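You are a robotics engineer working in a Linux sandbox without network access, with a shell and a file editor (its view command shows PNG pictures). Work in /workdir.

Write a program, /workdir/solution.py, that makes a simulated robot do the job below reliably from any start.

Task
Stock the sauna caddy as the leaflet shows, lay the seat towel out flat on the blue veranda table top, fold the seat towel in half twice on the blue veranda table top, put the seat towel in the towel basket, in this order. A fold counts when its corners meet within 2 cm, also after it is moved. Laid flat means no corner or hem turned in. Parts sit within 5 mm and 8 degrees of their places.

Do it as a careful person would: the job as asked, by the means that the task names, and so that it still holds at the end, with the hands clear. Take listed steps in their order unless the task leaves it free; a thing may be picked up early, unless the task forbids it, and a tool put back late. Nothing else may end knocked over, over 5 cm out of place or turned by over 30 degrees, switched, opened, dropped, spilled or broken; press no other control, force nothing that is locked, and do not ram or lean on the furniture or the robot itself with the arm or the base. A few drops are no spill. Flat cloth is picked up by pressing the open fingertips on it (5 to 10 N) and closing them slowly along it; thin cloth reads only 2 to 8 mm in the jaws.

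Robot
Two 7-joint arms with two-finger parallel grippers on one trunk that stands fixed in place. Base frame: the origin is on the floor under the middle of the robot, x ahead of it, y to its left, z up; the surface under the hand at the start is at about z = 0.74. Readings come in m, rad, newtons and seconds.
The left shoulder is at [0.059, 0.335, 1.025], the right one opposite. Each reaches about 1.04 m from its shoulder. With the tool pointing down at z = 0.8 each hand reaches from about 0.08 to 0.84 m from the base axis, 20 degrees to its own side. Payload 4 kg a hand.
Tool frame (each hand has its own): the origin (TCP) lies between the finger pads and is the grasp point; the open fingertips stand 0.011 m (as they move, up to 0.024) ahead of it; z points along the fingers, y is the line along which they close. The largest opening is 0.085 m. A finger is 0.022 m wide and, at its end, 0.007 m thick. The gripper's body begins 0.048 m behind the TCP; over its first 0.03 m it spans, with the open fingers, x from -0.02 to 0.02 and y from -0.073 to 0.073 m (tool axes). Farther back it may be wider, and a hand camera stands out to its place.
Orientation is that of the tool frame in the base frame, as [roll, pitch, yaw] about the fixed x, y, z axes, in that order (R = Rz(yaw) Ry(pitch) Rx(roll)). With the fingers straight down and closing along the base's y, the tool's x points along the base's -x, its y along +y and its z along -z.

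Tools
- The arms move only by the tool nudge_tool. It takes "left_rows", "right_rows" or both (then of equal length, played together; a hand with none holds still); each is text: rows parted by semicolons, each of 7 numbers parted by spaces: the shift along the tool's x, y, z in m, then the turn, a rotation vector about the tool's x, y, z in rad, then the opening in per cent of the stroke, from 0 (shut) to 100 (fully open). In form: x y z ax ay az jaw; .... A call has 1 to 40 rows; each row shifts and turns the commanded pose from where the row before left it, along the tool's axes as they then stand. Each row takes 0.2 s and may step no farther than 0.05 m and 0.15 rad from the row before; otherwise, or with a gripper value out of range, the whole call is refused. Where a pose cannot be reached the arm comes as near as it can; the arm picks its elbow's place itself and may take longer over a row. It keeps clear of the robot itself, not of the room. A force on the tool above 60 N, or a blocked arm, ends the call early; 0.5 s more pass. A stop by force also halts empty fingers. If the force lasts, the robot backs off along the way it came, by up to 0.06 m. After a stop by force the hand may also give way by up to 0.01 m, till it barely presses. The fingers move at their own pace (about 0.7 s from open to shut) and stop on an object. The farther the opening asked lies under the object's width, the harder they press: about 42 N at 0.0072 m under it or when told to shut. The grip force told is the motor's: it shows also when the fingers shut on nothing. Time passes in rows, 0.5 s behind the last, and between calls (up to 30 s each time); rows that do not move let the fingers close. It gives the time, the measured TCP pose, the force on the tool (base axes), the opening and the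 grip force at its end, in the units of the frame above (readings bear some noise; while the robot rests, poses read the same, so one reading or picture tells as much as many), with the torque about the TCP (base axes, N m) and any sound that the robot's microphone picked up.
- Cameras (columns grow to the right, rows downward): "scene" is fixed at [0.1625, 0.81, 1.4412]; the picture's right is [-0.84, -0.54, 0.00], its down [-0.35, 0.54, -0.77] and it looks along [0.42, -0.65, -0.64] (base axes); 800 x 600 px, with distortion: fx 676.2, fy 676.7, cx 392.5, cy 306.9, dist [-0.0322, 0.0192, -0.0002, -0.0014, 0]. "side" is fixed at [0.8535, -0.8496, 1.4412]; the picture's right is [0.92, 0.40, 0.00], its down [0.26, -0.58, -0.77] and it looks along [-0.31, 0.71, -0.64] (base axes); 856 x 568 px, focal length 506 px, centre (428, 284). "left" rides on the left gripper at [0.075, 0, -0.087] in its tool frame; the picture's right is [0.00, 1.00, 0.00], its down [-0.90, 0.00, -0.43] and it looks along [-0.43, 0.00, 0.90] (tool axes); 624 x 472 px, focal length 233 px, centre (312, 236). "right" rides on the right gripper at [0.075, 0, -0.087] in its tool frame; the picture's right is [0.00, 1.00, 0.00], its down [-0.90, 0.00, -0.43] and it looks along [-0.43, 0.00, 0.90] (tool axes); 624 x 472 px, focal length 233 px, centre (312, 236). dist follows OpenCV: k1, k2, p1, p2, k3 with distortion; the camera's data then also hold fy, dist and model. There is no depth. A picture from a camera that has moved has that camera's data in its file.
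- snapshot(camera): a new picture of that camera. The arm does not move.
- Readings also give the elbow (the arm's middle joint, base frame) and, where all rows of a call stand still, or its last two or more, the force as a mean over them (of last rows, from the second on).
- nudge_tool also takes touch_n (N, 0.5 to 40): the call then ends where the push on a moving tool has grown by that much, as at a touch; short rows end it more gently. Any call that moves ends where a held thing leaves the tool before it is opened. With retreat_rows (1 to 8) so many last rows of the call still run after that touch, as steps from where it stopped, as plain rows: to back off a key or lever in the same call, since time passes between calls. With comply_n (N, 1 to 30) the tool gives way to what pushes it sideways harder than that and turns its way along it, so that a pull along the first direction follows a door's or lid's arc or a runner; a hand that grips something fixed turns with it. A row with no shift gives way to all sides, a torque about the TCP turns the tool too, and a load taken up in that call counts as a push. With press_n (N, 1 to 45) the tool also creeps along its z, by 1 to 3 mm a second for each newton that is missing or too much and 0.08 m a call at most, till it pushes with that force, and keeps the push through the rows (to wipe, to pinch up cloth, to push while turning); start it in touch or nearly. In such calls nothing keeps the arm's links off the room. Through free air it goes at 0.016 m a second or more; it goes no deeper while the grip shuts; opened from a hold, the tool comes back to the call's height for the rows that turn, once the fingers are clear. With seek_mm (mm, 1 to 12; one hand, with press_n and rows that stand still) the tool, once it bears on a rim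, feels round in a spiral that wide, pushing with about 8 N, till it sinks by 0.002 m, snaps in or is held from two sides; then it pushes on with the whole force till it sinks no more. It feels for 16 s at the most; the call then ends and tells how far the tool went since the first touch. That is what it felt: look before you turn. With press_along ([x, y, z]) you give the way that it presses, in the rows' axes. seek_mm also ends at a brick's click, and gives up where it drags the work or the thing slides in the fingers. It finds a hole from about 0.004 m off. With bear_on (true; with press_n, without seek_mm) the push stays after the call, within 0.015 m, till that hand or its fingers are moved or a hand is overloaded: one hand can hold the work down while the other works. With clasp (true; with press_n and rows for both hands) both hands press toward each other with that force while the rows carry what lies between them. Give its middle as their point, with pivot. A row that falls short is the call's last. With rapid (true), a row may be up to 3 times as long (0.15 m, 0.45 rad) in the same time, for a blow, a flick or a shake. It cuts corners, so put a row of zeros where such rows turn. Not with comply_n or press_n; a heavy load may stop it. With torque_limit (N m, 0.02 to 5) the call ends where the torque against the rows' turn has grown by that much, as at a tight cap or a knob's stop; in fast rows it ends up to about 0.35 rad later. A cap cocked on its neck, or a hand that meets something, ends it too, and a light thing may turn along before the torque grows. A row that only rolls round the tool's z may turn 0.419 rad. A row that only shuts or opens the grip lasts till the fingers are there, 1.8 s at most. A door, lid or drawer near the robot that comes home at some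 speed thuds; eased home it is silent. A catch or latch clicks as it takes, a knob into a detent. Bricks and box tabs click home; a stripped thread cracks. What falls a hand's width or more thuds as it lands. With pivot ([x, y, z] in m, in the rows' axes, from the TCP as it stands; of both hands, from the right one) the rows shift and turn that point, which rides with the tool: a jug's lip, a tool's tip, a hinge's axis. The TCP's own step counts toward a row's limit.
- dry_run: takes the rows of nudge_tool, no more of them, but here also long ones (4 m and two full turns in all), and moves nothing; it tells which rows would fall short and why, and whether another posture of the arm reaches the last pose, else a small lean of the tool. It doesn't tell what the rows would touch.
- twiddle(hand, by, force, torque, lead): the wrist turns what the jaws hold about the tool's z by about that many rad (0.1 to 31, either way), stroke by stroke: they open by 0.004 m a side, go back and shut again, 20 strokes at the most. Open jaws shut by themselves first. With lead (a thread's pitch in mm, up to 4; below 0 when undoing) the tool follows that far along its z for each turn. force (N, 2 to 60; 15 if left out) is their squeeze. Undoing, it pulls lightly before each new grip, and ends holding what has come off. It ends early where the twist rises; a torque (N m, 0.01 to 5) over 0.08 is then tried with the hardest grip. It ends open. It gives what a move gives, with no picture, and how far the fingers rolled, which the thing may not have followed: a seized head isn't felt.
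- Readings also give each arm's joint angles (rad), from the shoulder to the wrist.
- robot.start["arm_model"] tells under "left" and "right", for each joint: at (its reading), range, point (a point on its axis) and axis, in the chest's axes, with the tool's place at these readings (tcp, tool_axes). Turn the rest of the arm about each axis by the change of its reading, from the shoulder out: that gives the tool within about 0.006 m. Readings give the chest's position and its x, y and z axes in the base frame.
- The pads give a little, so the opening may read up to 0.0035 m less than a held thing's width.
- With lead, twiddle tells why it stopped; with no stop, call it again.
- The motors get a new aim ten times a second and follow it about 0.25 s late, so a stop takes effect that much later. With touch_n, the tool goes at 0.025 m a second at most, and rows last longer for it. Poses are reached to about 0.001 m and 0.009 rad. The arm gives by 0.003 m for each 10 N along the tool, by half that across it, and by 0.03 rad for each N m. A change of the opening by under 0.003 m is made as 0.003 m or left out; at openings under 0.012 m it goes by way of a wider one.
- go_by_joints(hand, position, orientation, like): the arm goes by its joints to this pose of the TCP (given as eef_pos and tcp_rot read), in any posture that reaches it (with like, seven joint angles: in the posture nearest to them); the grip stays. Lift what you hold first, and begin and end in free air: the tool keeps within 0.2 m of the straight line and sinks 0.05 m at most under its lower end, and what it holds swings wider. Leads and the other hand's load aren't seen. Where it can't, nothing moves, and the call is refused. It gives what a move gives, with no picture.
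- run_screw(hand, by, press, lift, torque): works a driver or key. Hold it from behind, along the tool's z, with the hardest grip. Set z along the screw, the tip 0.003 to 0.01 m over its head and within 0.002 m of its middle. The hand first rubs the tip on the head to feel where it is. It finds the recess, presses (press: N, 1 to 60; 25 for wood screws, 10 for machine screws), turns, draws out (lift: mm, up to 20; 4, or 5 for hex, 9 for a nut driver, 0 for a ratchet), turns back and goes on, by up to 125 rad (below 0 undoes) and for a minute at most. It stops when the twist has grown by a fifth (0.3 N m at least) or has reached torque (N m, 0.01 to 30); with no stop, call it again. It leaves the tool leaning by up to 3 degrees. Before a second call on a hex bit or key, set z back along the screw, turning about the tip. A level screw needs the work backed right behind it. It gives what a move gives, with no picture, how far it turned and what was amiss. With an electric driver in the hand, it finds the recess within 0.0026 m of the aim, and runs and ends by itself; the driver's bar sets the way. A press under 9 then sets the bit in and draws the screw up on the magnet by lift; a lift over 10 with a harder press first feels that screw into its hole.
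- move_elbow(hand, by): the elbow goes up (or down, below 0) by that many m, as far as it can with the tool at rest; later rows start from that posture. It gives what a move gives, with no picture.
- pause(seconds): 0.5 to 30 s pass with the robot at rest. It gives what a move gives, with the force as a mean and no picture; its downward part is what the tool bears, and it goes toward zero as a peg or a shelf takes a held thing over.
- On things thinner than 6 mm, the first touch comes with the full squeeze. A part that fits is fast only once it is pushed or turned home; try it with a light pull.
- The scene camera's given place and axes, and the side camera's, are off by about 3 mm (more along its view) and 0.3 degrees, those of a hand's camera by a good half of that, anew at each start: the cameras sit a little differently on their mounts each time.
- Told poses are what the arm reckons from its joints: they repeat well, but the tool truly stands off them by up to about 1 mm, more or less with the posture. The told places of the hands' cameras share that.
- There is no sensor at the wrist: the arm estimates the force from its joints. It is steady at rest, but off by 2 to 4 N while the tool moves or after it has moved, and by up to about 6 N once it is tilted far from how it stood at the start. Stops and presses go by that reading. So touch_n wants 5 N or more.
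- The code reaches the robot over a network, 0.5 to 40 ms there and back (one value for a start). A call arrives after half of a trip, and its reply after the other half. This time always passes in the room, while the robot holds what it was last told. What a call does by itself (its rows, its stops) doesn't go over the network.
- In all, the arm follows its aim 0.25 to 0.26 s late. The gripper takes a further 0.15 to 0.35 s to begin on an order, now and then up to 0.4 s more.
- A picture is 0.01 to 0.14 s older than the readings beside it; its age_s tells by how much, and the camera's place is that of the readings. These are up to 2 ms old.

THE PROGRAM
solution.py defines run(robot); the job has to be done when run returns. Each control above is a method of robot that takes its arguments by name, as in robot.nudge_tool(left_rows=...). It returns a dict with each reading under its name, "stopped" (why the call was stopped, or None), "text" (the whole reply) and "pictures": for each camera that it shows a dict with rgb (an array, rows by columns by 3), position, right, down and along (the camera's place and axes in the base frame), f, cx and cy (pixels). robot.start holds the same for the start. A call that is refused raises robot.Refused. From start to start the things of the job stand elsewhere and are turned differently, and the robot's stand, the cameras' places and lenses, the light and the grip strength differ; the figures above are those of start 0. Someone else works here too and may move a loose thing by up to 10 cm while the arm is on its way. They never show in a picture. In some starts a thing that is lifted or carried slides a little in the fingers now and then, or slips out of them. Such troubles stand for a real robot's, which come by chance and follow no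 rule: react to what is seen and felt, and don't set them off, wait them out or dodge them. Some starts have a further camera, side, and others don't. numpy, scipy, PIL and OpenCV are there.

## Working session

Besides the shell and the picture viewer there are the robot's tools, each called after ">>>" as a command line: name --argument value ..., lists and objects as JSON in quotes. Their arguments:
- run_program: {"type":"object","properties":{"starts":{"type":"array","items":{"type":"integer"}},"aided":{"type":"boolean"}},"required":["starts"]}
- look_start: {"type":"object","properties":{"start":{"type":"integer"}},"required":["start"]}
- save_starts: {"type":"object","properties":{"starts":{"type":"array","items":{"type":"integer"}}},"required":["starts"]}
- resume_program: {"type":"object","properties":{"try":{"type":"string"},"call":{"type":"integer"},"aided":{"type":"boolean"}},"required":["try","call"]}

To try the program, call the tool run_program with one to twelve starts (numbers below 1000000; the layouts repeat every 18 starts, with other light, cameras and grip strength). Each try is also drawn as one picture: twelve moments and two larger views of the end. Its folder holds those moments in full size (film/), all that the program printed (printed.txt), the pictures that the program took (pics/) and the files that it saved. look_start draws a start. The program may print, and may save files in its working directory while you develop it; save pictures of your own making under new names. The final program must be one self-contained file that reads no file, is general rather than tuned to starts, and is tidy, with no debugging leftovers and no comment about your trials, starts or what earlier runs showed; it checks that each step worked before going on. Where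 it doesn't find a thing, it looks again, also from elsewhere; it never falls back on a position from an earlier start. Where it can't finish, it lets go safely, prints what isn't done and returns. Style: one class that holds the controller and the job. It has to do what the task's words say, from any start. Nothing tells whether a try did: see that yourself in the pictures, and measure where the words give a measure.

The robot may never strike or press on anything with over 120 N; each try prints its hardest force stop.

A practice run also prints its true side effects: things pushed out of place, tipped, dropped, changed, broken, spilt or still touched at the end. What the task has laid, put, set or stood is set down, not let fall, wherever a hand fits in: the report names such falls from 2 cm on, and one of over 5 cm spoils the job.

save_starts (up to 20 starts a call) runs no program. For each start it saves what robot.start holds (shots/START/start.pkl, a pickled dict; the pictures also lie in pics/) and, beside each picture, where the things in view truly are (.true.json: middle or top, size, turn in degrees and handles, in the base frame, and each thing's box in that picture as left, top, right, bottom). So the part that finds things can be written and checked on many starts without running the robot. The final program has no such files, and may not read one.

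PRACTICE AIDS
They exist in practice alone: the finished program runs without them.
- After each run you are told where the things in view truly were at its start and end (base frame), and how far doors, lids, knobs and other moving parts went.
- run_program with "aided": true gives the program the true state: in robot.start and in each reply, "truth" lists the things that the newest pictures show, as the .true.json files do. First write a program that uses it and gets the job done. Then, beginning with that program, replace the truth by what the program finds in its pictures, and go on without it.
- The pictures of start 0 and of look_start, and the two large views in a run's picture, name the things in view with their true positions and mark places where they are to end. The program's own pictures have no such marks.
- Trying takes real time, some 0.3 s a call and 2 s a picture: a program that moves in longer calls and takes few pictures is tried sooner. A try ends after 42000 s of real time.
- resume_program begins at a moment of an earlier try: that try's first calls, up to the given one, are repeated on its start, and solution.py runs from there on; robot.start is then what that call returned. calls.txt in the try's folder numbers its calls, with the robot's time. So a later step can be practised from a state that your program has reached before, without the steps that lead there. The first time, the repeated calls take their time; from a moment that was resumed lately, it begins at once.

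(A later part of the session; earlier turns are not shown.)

```bash
cd /workdir; cp solution.py /tmp/sol_before.py; cmp solution.py dev/solution_162.py && echo same; cat dev/build.py; diff dev/core_162.py dev/core.py
```

```text
same
import re,sys,ast
s=open('/workdir/dev/core.py').read()
out=[l for l in s.split('\n') if not re.match(r'\s*self\.(note|tell|peek|true_corners|inspect)\(',l)]
t='\n'.join(out)
tree=ast.parse(t)
names=[n.name for n in ast.walk(tree) if isinstance(n,ast.FunctionDef)]+[x.id for n in tree.body if isinstance(n,ast.Assign) for x in n.targets if isinstance(x,ast.Name)]
print('unused:',[n for n in names if len(re.findall(r'\b'+n+r'\b',t))<2 and n not in('run','__init__')])
print(len(out),'lines; longest',max(map(len,out)))
open(sys.argv[1] if len(sys.argv)>1 else '/workdir/solution.py','w').write(t)
85a86,92
> DOG_EAR = 0.014  # how far inside its tip a corner kinks
> # The ways of the fingertips that feel for a standing tip, and that bend it back and lay it down: millimetres inward,
> # over the table and of opening, how far they lean inward, and how many rows they stay.
> NIP = ((0, 40, 40, 0, 2), (0, 13.5, 40, 0, 3), (0, 13.5, 0, 0, 4))
> PEEL = ((0, 13.5, 24, 0, 5), (0, 9, 24, 0, 2), (0, 9, 0, 0, 6), (20, 35, 0, 0, 1), (45, 52, 0, 0, 1), (80, 45, 0, 0.3, 1),
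>         (100, 12, 0, 0.7, 18), (80, 45, 0, 0.3, 1), (45, 52, 0, 0, 1), (15, 33, 0, -0.2, 1), (-3, 10, 0, -0.5, 3),
>         (-3, 10, 22, -0.5, 5), (-10, 8, 22, -0.5, 1), (-17, 6, 22, -0.5, 1), (-24, 3, 22, -0.5, 4), (-24, 25, 22, -0.5, 2))
616a624,629
> def diagonal(corners, tip):
>     """The way out of a sheet that halves its corner at a tip."""
>     angle = bearing(corners[1] - corners[0])
>     return unit(np.sign(within(np.r_[corners.mean(0), angle], tip)) @ spin(-angle))
> 
> 
1519c1532
<     def stroke(self, hand, tip, way, floor):
---
>     def stroke(self, hand, tip, way):
1526c1539
<                 return self.leaning(hand, tip + (gap / 2 - PIN) * along, floor + lift + min(rise, 0.0), yaw, gap,
---
>                 return self.leaning(hand, tip + (gap / 2 - PIN) * along, lift + min(rise, 0.0), yaw, gap,
1529c1542
<             if slack > 0.08 and (floor or all(self.fits(hand, pose(gap, 0.0, 0.004)) for gap in (0.014, STROKE))):
---
>             if slack > 0.08 and all(self.fits(hand, pose(gap, 0.0, SKIM)) for gap in (0.014, STROKE)):
1533c1546
<     def iron(self, tips, floor=0.0):
---
>     def iron(self, tips):
1538c1551
<         strokes = {hand: self.stroke(hand, tip, way, floor) for hand, (tip, way, _) in tips.items()}
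---
>         strokes = {hand: self.stroke(hand, tip, way) for hand, (tip, way, _) in tips.items()}
1558a1572,1602
>     def peel_ways(self, hand, tip, way):
>         """The poses in which a hand comes over a tip, feels for it, and bends it back; None where it has no room."""
>         for share, swerve, turn in product((1.0, 0.7, 0.4), (0.0, 0.3, -0.3), (0.0, np.pi)):
>             along = way @ spin(swerve)
>             yaw, slack = self.wrist_yaw(hand, tip, self.nearest_yaw(hand, tip, along) + turn)
> 
>             def poses(inward, lift, gap, lean, rows):
>                 return rows * [self.leaning(hand, tip - DOG_EAR * way - inward / 1000 * along, lift / 1000, yaw, gap / 1000,
>                                             -min(lean, share * lean) * along)]
> 
>             nip, peel = ([pose for step in steps for pose in poses(*step)] for steps in (NIP, PEEL))
>             if slack > 0.3 and all(self.fits(hand, pose) for pose in set(nip + peel)):
>                 return poses(0, 100, 40, 0, 1), nip, peel
>         return None
> 
>     def uncurl(self, hand, tip, way):
>         """Shut the jaws just over a tip of the halved towel; if it stands up between them, bend it the other way."""
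>         ways = self.peel_ways(hand, tip, way)
>         if ways is None:
>             return
>         over, nip, peel = ways
>         for _ in range(3):
>             if not (self.go(hand, *over, *nip) and self.grips(hand)):
>                 break
>             self.true_corners("nipped " + hand)
>             self.go(hand, *peel, pace=0.015, stroking=True)
>             self.true_corners("uncurled")
>             self.peek(hand)
>         self.set_gap(hand, 0.024, rest=2)
>         self.go(hand, *over)
> 
1564,1565c1608
<             self.iron({hand: (tip, unit(np.sign(within(np.r_[corners.mean(0), bearing(edge[1] - edge[0])], tip)) @ spin(-bearing(edge[1] - edge[0]))),
<                               max(cut, 0.014) * (cut > 0.007))
---
>             self.iron({hand: (tip, diagonal(corners, tip), max(cut, DOG_EAR) * (cut > 0.007))
1777c1820,1827
<         return self.fold(corners, 1, HALF)
---
>         """Fold a long hem over and uncurl its corners, for the next fold would tuck in one that stands up."""
>         corners = self.fold(corners, 1, HALF)
>         if corners is not None:
>             self.park(*SIDE)
>             for hand, tip in zip(("right", "left"), edges(corners, heading(0.0))[1]):
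>                 self.uncurl(hand, tip, diagonal(corners, tip))
>             self.inspect("half")
>         return corners
```

```bash
cd /workdir; python3 dev/build.py /tmp/cand.py; python3 -m py_compile /tmp/cand.py && echo ok; python3 -m pyflakes /tmp/cand.py 2>&1 | head; sed -n 1,420p /tmp/cand.py
```

```text
unused: []
1860 lines; longest 149
ok
python3.13: No module named pyflakes
"""Stock the sauna caddy, then spread the seat towel, fold it twice and put it in its basket."""
import re
from collections import namedtuple
from itertools import product

import cv2
import numpy as np
from scipy.optimize import least_squares
from scipy.spatial.distance import cdist
from scipy.spatial.transform import Rotation

STEPS = ("stock the caddy", "lay the towel flat", "fold it once", "fold it again", "put it in the basket")
TABLE = 0.74
STROKE = 0.085
UP = np.array([0.0, 0.0, 1.0])
SIDE = {"left": 1.0, "right": -1.0}
OTHER = {"left": "right", "right": "left"}
SHOULDER = {"left": np.array([0.06, 0.335, 1.025]), "right": np.array([0.06, -0.335, 1.025])}
UPPER_ARM, FOREARM = 0.421, 0.314
POSTURE = [-0.2, 0.35, -0.5, 1.45, 0.2, 1.4, 2.4]

# A hand's pose. At yaw 0 the fingers close along y and the camera is on the robot's side;
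# pitch leans the fingers away from the camera, roll leans them to the left.
Pose = namedtuple("Pose", "x y z yaw pitch roll gap", defaults=(0.0, 0.0, STROKE))

# Where both hands hold the towel: their middle, the fingertips' height over the table, the direction from the right hand
# to the left one, their distance, how far the fingers lean forward and toward each other, and how much higher the left is.
Hold = namedtuple("Hold", "x y lift angle span tilt splay cant", defaults=(0.0, 0.0, 0.0))

# A round part: its outline as (radius, height) from the foot up, the colour of each stretch of the
# outline and of the top, the height of the fingertips on it, and its hole in the caddy's axes.
Part = namedtuple("Part", "name outline colours tips hole")
CAN = ((0.024, 0), (0.0265, 0.004), (0.0265, 0.083), (0.024, 0.092))
BOTTLE = ((0.017, 0), (0.017, 0.033), (0.017, 0.055), (0.017, 0.063), (0.0105, 0.074), (0.0115, 0.077), (0.0115, 0.09))
POT = ((0.0205, 0), (0.0205, 0.04), (0.021, 0.041), (0.021, 0.052))
SOAP = ((0.022, 0), (0.023, 0.002), (0.023, 0.034), (0.0215, 0.036))
BRUSH = ((0.0225, 0), (0.0225, 0.015), (0.024, 0.017), (0.024, 0.03), (0.011, 0.037), (0.011, 0.052),
         (0.0155, 0.054), (0.0155, 0.062), (0.012, 0.066))
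PARTS = (  # in the leaflet's order
    Part("first can", CAN, (None, "red", None, "metal"), 0.05, (-0.035, 0.12)),
    Part("second can", CAN, (None, "red", None, "metal"), 0.05, (0.035, 0.12)),
    Part("green bottle", BOTTLE, ("green", None, "green", "green", None, "black", "black"), 0.036, (0.035, 0.043)),
    Part("brown bottle", BOTTLE, ("brown", None, "brown", "brown", None, "black", "black"), 0.036, (-0.035, 0.043)),
    Part("balm pot", POT, ("white", None, "blue", "blue"), 0.026, (0.035, -0.034)),
    Part("grey bottle", BOTTLE, ("grey", None, "grey", "grey", None, "black", "black"), 0.036, (-0.035, -0.034)),
    Part("soap", SOAP, (None, "yellow", None, "yellow"), 0.0215, (-0.035, -0.111)),
    Part("brush", BRUSH, (None,) + ("wood",) * 8, 0.0215, (0.035, -0.111)),
)
CADDY_SIZE = (0.144, 0.32)
CADDY_TOP = TABLE + 0.022
CADDY_FLOOR = TABLE + 0.008
HOLE_PLAY = 0.0015
TALLEST = TABLE + 0.1
CARRY = 0.13  # how high a part is lifted: clear of the others even if it slides down in the fingers
LEAFLET = (0.181, 0.42, 0.265)  # depth, width and height of the leaning sheet
BASKET = (0.275, 0.225, 0.04)
TABLE_DEPTH = 0.69
CROSSBAR = 0.19  # how far forward the bar reaches on which the arms stand
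TOWEL = (0.43, 0.33)
HALF = (0.43, 0.165)
QUARTER = (0.215, 0.165)
STRIPE_PITCH = 0.0684
CELL = 0.0015  # the grain of the towel's maps
LEAN = 0.5  # how far the fingers lean forward as they let a pinch go, so that it unfolds outward
LAYER = 0.0024
LIP = {1: 0.021, 2: 0.03, 4: 0.0365}  # how much length the fingers and the bend take from so many scooped layers
OVERHANG = {1: 0.013, 2: 0.0155, 4: 0.017}  # how far their edge stands out over the table's to be scooped
NEAREST = 0.225  # where the table's edge is so near that the hands can only scoop side by side straight ahead
BULGE = {1: -0.001, 2: 0.0055}  # how far the crease of so many layers stands out behind the sheet's middle
SQUEEZED = {1: 0.0007, 2: 0.0019, 4: 0.003}  # the least that the jaws read on so many layers
# The fingertip that scoops so many layers up, as millimetres inside their edge and over the table: at its deepest (inside
# is told of where the finger passes the table's top), once it has risen, as the jaws are closing, and when they are shut.
SCOOP = {1: ((-6, -18), (10, 2), (16, 12), (31, 20)), 2: ((-3.5, -19), (12.5, 2), (18.5, 12), (33.5, 20)),
         4: ((-6, -21), (11, 2), (13, 8), (21.5, 15))}
# Its way back, in the terms of scoop_way.
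UNSCOOP = np.array([(21, 8, 0, 1), (12, 8, 30, 1), (0, 8, 30, 0.6), (-12, 8, 30, 0.4), (-12, 14, 60, 0)]) / (1000, 1000, 1000, 1)
# The ways of a held edge, in lengths of the cloth that hangs from it. Up and down in a fold: how far past the crease, and how high.
# A descent: how far from where it hung, how high, and the fingers' lean.
UPSWING = ((-0.8, 0.33), (-0.61, 0.56), (-0.35, 0.73), (-0.05, 0.81), (0.25, 0.8), (0.5, 0.65), (0.72, 0.44))
DOWNSWING = ((0.85, 0.28), (0.96, 0.11), (1.02, 0.02))
DESCENT = ((0, 1.3, 0), (0, 1.0, 0), (0.15, 0.92, 0), (0.45, 0.73, 0.1), (0.75, 0.44, 0.2), (0.95, 0.13, 0.35), (1.04, 0, 0.35))
LEAVE = ((0.0, 0.0), (0.012, 0.002), (0.025, 0.007), (0.028, 0.03))  # how far ahead and how high a hand goes as it lets an edge go
READY = Hold(0.45, 0.0, 0.25, np.pi / 2, 0.5)
PIN = 0.072  # how far inside a tip the cloth is pinned for ironing
SKIM = 0.004  # how far over the cloth the ironing finger passes
DOG_EAR = 0.014  # how far inside its tip a corner kinks
# The ways of the fingertips that feel for a standing tip, and that bend it back and lay it down: millimetres inward,
# over the table and of opening, how far they lean inward, and how many rows they stay.
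NIP = ((0, 40, 40, 0, 2), (0, 13.5, 40, 0, 3), (0, 13.5, 0, 0, 4))
PEEL = ((0, 13.5, 24, 0, 5), (0, 9, 24, 0, 2), (0, 9, 0, 0, 6), (20, 35, 0, 0, 1), (45, 52, 0, 0, 1), (80, 45, 0, 0.3, 1),
        (100, 12, 0, 0.7, 18), (80, 45, 0, 0.3, 1), (45, 52, 0, 0, 1), (15, 33, 0, -0.2, 1), (-3, 10, 0, -0.5, 3),
        (-3, 10, 22, -0.5, 5), (-10, 8, 22, -0.5, 1), (-17, 6, 22, -0.5, 1), (-24, 3, 22, -0.5, 4), (-24, 25, 22, -0.5, 2))
FLAT = 0.01  # how much a flat towel's outline may lack at a corner
LAST_ROUND = 1500  # seconds after which a folded towel is not opened anew
PATIENCE = 2100  # seconds after which laying it flat is given up
SQUARE = np.array([(-0.5, -0.5), (0.5, -0.5), (0.5, 0.5), (-0.5, 0.5)])

# Cloth as seen from above: its outline (counter-clockwise) and area, a map of its red stripes with the
# place of that map's first cell, and whether the picture's border cuts it.
Cloth = namedtuple("Cloth", "outline area origin red cut")

# A hem as a polyline with the cloth on its left, the length of cloth that hangs from it, and how whole it looks.
Hem = namedtuple("Hem", "line drop merit")

# A sheet that is being folded. For the left and the right side: where its near corner lay, where its far corner lies, and
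# the length from the fingers to the crease. Then the distance of the hands, and the number of layers.
Flap = namedtuple("Flap", "near far free span layers")

# The holds of a lay: where the cloth is taken, lifted, drawn down, and left.
Lay = namedtuple("Lay", "grip up down off")

# Colours as the middle and the spread of log(red / green), log(blue / green) and log(brightness).
COLOURS = {
    "table": ((-0.42, 0.26, -0.7), (0.14, 0.09, 0.6)), "black": ((0.06, -0.03, -1.45), (0.14, 0.12, 0.4)),
    "blue": ((-0.42, 0.41, -0.22), (0.15, 0.09, 0.25)), "brown": ((0.37, -0.28, -1.2), (0.14, 0.2, 0.4)),
    "green": ((-0.53, -0.42, -1.1), (0.16, 0.18, 0.45)), "grey": ((-0.02, 0.03, -0.8), (0.09, 0.08, 0.35)),
    "metal": ((0.32, -0.3, -0.55), (0.18, 0.24, 0.35)), "red": ((1.1, 0.27, -0.7), (0.35, 0.16, 0.4)),
    "white": ((0.02, -0.03, -0.45), (0.08, 0.08, 0.45)), "wood": ((0.33, -0.5, -0.3), (0.08, 0.11, 0.4)),
    "yellow": ((0.07, -0.52, -0.2), (0.09, 0.2, 0.3)),
}


def spin(angle):
    """The matrix that turns plane vectors by an angle."""
    c, s = np.cos(angle), np.sin(angle)
    return np.array([[c, -s], [s, c]])


def heading(angle):
    return np.stack([np.cos(angle), np.sin(angle)], -1)


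def bearing(vector):
    return np.arctan2(vector[1], vector[0])


def wrap(angle):
    return (angle + np.pi) % (2 * np.pi) - np.pi


def unit(vectors):
    return vectors / np.maximum(np.linalg.norm(vectors, axis=-1, keepdims=True), 1e-12)


def raised(points, z):
    """Plane points as space points at a height."""
    points = np.asarray(points, float)
    return np.concatenate([points, np.broadcast_to(z, points.shape[:-1])[..., None]], -1)


def tool_axes(pose):
    return Rotation.from_euler("ZYX", [pose.yaw, -pose.pitch, pose.roll]).as_matrix() * [-1, 1, -1]


def row_text(start, poses):
    """The rows that lead a tool from a start (place and axes) through some poses."""
    frames = [start] + [(np.array(pose[:3]), tool_axes(pose)) for pose in poses]
    steps = [np.r_[(place - last_place) @ last_axes, Rotation.from_matrix(last_axes.T @ axes).as_rotvec()]
             for (last_place, last_axes), (place, axes) in zip(frames, frames[1:])]
    return "; ".join(" ".join(f"{value:.5f}" for value in step) + f" {100 * np.clip(pose.gap / STROKE, 0, 1):.1f}"
                     for step, pose in zip(steps, poses))


def tip_reach(gap):
    """How far the fingertips stand ahead of the grasp point."""
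    return np.sqrt(0.057 ** 2 - (max(gap, 0.0) / 2 - 0.005) ** 2) - 0.0325


def hand_boxes(gap):
    """The hand as boxes (low corner, high corner) in the tool's axes; the first six are the fingers."""
    tip, half = tip_reach(gap), max(gap, 0.0) / 2
    finger = [((-0.011, half, tip - 0.042), (0.011, half + 0.015, tip)),
              ((-0.02, half + 0.004, tip - 0.062), (0.02, half + 0.034, tip - 0.04)),
              ((-0.02, 0.0, -0.1), (0.02, 0.058 + half / 3, -0.048))]
    mirrored = [((a[0], -b[1], a[2]), (b[0], -a[1], b[2])) for a, b in finger]
    body = [((-0.058, -0.025, -0.12), (0.0, 0.025, -0.079)), ((-0.04, -0.04, -0.2), (0.04, 0.04, -0.098)),
            ((0.066, -0.016, -0.115), (0.102, 0.016, -0.079)), ((0.0, -0.047, -0.175), (0.082, 0.047, -0.132))]
    return np.array(finger + mirrored + body)


def box_points(boxes, spacing):
    """Points that fill boxes, corners included."""
    clouds = []
    for low, high in boxes:
        ticks = [np.linspace(a, b, 2 + int((b - a) / spacing)) for a, b in zip(low, high)]
        clouds.append(np.stack(np.meshgrid(*ticks), -1).reshape(-1, 3))
    return np.vstack(clouds)


def radius(part):
    return max(r for r, _ in part.outline)


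def height(part):
    return part.outline[-1][1]


def project(view, points):
    """Pixels (column, row) of space points."""
    local = (points - view["origin"]) @ view["axes"].T
    return view["centre"] + view["f"] * local[..., :2] / np.maximum(local[..., 2:], 1e-3)


def sample(image, pixels):
    """An image's values at pixels; zero outside it."""
    flat = np.ascontiguousarray(pixels, np.float32).reshape(-1, 2)
    rows = -(-len(flat) // 1024)
    grid = np.resize(flat, (rows, 1024, 2))
    values = cv2.remap(image, grid, None, cv2.INTER_LINEAR, borderMode=cv2.BORDER_CONSTANT)
    return values.reshape(rows * 1024, -1)[:len(flat)].reshape(pixels.shape[:-1] + image.shape[2:])


def plane_grid(low, high, cell):
    """Plane points whose first index runs along x and whose second along y."""
    return np.stack(np.meshgrid(np.arange(low[0], high[0], cell), np.arange(low[1], high[1], cell), indexing="ij"), -1)


def remounted(view, mount):
    """The view with its camera shifted and turned on its mount."""
    told_origin, told_axes = view["told"]
    return dict(view, origin=told_origin + mount[:3] @ told_axes,
                axes=Rotation.from_rotvec(mount[3:]).as_matrix() @ told_axes)


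def image_normals(view, points, tangents):
    """Pixels of points on an edge, and the edge's normals in the picture."""
    pixels = project(view, points)
    along = unit(project(view, points + 1e-4 * tangents) - pixels)
    return pixels, along[:, ::-1] * [-1, 1]


def caddy_edges():
    """Points on the edges of the caddy's top, and tangents that have the wood on their left."""
    points, tangents = [], []
    corners = np.array([(-1, -1), (1, -1), (1, 1), (-1, 1)]) * CADDY_SIZE / 2
    for a, b in zip(corners, np.roll(corners, -1, 0)):
        shares = np.linspace(0.04, 0.96, int(np.linalg.norm(b - a) / 0.008))[:, None]
        points.append(a + shares * (b - a))
        tangents.append(unit(b - a) + 0 * shares)
    angles = np.linspace(0, 2 * np.pi, 24, endpoint=False)
    for part in PARTS:
        points.append(part.hole + (radius(part) + HOLE_PLAY) * heading(angles))
        tangents.append(heading(angles - np.pi / 2))
    return np.vstack(points), np.vstack(tangents)


def placed(frame, points):
    """Points given in the axes of a frame (x, y, yaw), in the base frame."""
    return frame[:2] + np.asarray(points) @ spin(frame[2]).T


def within(frame, points):
    """Points of the base frame in the axes of a frame."""
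    return (np.asarray(points) - frame[:2]) @ spin(frame[2])


def part_contour(part, foot, axis, eye):
    """The edges of a part that show from an eye point: points and tangents."""
    r, h = np.array(part.outline).T
    toward = eye - foot
    across = toward - axis * (toward @ axis)
    u = unit(across + 1e-9 * np.cross(axis, [0.3, 0.5, 0.8]))
    v = np.cross(axis, u)
    points, tangents = [], []
    angles = np.linspace(0, 2 * np.pi, 40, endpoint=False)[:, None]
    ring, round_ring = np.cos(angles) * u + np.sin(angles) * v, np.cos(angles) * v - np.sin(angles) * u
    slopes = np.arctan2(np.diff(r), np.diff(h))
    for i in range(len(r)):
        if i in (0, len(r) - 1) or slopes[i - 1] - slopes[i] > 0.2:
            points.append(foot + h[i] * axis + r[i] * ring)
            tangents.append(round_ring)
    for i in np.flatnonzero((np.abs(slopes) < 0.05) & (np.diff(h) > 0.005)):
        if np.linalg.norm(across) > r[i]:
            graze = np.arccos(r[i] / np.linalg.norm(across))
            levels = np.arange(h[i] + 0.002, h[i + 1], 0.004)[:, None]
            for angle in (graze, -graze):
                points.append(foot + levels * axis + r[i] * (np.cos(angle) * u + np.sin(angle) * v))
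                tangents.append(axis + 0 * levels)
    points, tangents = np.vstack(points), np.vstack(tangents)
    sight = points[:, None] - foot + np.linspace(0.001, 0.1, 50)[:, None] * unit(eye - points)[:, None]
    level = sight @ axis
    spread = np.linalg.norm(sight - level[..., None] * axis, axis=-1)
    shown = ~np.any(spread < np.interp(level, h, r, left=0, right=0) - 0.0004, axis=1)
    return points[shown], tangents[shown]


def likeness(view, colour):
    """How much each pixel looks like a colour rather than like the table or anything else (0 to 1)."""
    def density(name):
        middle, spread = np.float32(COLOURS[name])
        return np.exp(-0.5 * np.sum(((view["tint"] - middle) / spread) ** 2, axis=-1))

    if colour not in view:
        view[colour] = density(colour) / (density(colour) + density("table") + 0.05)
    return view[colour]


def part_skin(part):
    """Spots on a part: colour, radius, angle from the viewer's side, height, outward and upward normal."""
    spots = [(part.colours[-1], 0.65 * part.outline[-1][0], angle, height(part), 0.0, 1.0) for angle in range(6)]
    for (r0, h0), (r1, h1), colour in zip(part.outline, part.outline[1:], part.colours):
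        length = np.hypot(r1 - r0, h1 - h0)
        for share in ((0.5,) if length < 0.02 else (0.2, 0.5, 0.8)) if colour else ():
            spots += [(colour, r0 + share * (r1 - r0), angle, h0 + share * (h1 - h0), (h1 - h0) / length, (r0 - r1) / length)
                      for angle in (-0.8, 0.0, 0.8)]
    return spots


def colour_match(views, part, feet, axis=UP):
    """How well the pictures show a part's colours where it would be with each of some feet (0 to 1)."""
    total, weights = 0.0, 0.0
    for view in views:
        toward = unit(view["origin"] - feet)
        flank = unit(np.cross(axis, toward))
        face = np.cross(flank, axis)
        for colour, r, angle, h, outward, upward in part_skin(part):
            out = np.cos(angle) * face + np.sin(angle) * flank
            pixels = project(view, feet + r * out + h * axis)
            facing = np.maximum(np.sum((outward * out + upward * axis) * toward, axis=-1) - 0.15, 0)
            weight = facing * sample(view["free"], pixels) * (0.3 if colour in ("black", "metal") else 1.0)
            weight = weight * (sample(view["rgb"], pixels).min(-1) < 0.8)  # glare tells nothing
            total, weights = total + weight * sample(likeness(view, colour), pixels), weights + weight
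    return (total + 0.3) / (weights + 1.0)


def bareness(views, points):
    """The share of the pictures in which the table shows at or behind each of some points."""
    pixels = [project(view, points) for view in views]
    bare = sum(sample(view["free"] * (view["tint"][..., 1] - view["tint"][..., 0] > 0.3), at) for view, at in zip(views, pixels))
    return (bare + 0.03) / (sum(sample(view["free"], at) for view, at in zip(views, pixels)) + 0.1)


def ring_match(views, part, grid, cell):
    """How well the pictures show a part's top and widest rim as circles round each point of a grid."""
    total, weights = 0.0, 0.0
    for r, h in {part.outline[-1], max(part.outline)}:
        patch = plane_grid((-20 * cell,) * 2, (20.5 * cell,) * 2, cell)
        ring = np.exp(-0.5 * ((np.linalg.norm(patch, axis=-1) - r) / (0.6 * cell)) ** 2)
        ring, double = np.float32(ring / ring.sum()), np.float32(2 * np.arctan2(patch[..., 1], patch[..., 0]))
        for view in views:
            pixels = project(view, raised(grid, TABLE + h))
            gx, gy = np.gradient(sample(view["soft"], pixels), axis=(0, 1))
            free = sample(view["free"], pixels)
            scale = free / (np.sum(gx * gx + gy * gy, axis=-1) + 0.03 ** 2)
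            total = total + (cv2.filter2D(scale * np.sum(gx * gx - gy * gy, axis=-1), -1, ring * np.cos(double))
                             + cv2.filter2D(scale * np.sum(2 * gx * gy, axis=-1), -1, ring * np.sin(double)))
            weights = weights + cv2.filter2D(free, -1, ring)
    return total / (weights + 1.0)


def peaks(image, count, spacing):
    """Indices of an image's highest local maxima."""
    image = np.float32(image)
    found = np.argwhere(image == cv2.dilate(image, np.ones((2 * spacing + 1,) * 2, np.uint8)))
    return tuple(found[np.argsort(-image[tuple(found.T)])[:count]].T)


def edge_support(view, points, tangents, shifts):
    """How much of an outline, moved by each of the shifts, lies on the picture's edges, and how much is in view."""
    _, normals = image_normals(view, points, tangents)
    pixels = project(view, points + shifts[:, None])
    gx, gy = sample(view["gx"], pixels), sample(view["gy"], pixels)
    across = np.linalg.norm(gx * normals[:, :1] + gy * normals[:, 1:], axis=-1)
    along = np.linalg.norm(gx * normals[:, 1:] - gy * normals[:, :1], axis=-1)
    strength = np.maximum(across - along, 0)
    free = sample(view["free"], pixels)
    return np.mean(free * strength / (strength + 0.04), axis=1), free.mean(1)


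def locate_part(views, part, foot, span, axis=UP):
    """Lay a part's outline on the pictures' edges, up to a span from a foot. Returns foot and support."""
    for reach, cell in ((span, max(span / 12, 0.001)), (max(span / 10, 0.001), 0.00025)):
        shifts = raised(plane_grid((-reach, -reach), (reach + cell / 2,) * 2, cell).reshape(-1, 2), 0.0)
        on_edges, in_view = np.sum([edge_support(view, *part_contour(part, foot, axis, view["origin"]), shifts)
                                    for view in views], axis=0)
        support = on_edges / np.maximum(in_view, 0.4 * len(views))
        foot = foot + shifts[np.argmax(support)]
    return foot, support.max()


def locate_lying(views, part, middle, angle, span):
    """Lay a lying part's outline on the pictures' edges, either way round. Returns merit, middle and the bearing of its top."""
    fits = []
    for turn in angle + np.add.outer((0.0, np.pi), span * np.linspace(-24, 24, 5)).ravel():
        half = raised(heading(turn), 0.0) * height(part) / 2
        foot, support = locate_part(views, part, middle - half, span, unit(half))
        fits.append((support ** 2 * colour_match(views, part, foot[None], unit(half))[0], foot + half, turn))
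    return max(fits, key=lambda fit: fit[0])


def find_lying(views, part, middles):
    """The best fit of a part that lies on its side with its middle near one of some points."""
    angles = np.arange(0, 2 * np.pi, np.pi / 8)
    match = np.array([colour_match(views, part, middles - axis * height(part) / 2, axis) for axis in raised(heading(angles), 0.0)])
    match, fits = np.maximum(*np.split(match, 2)), []
    for turns in (4, 3, 2):
        near = np.linalg.norm(middles - middles[match.max(0).argmax()], axis=1) < 0.04
        fits += [locate_lying(views, part, middles[np.argmax(match[turn] * near)], angles[turn], 0.008)
                 for turn in np.argsort(-np.max(match * near, axis=1))[:turns]]
        match[:, near] = 0
    return max(fits, key=lambda fit: fit[0])


def astride(part, place, level, yaw, pitch, roll=0.0):
    """The pose in which the fingertips reach just past a point of a part's axis, at a place and a level over the table."""
    pose = Pose(0, 0, 0, yaw, pitch, roll, 2 * radius(part) + 0.012)
    return Pose(*(raised(place, TABLE + level) - (tip_reach(2 * radius(part)) - 0.008) * tool_axes(pose)[:, 2]), *pose[3:])


def rim(corners, count):
    """Points along a flat outline's sides, away from its corners, and directions that lead inward."""
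    points, inward = [], []
    for a, b, c in zip(corners, np.roll(corners, -1, 0), np.roll(corners, -2, 0)):
        shares = np.linspace(0.12, 0.88, count)[:, None]
        points.append(a + shares * (b - a))
        inward.append(unit(c - b) + 0 * shares)
    return np.vstack(points), np.vstack(inward)


def fit_outline(views, shade, corners, low, high):
```

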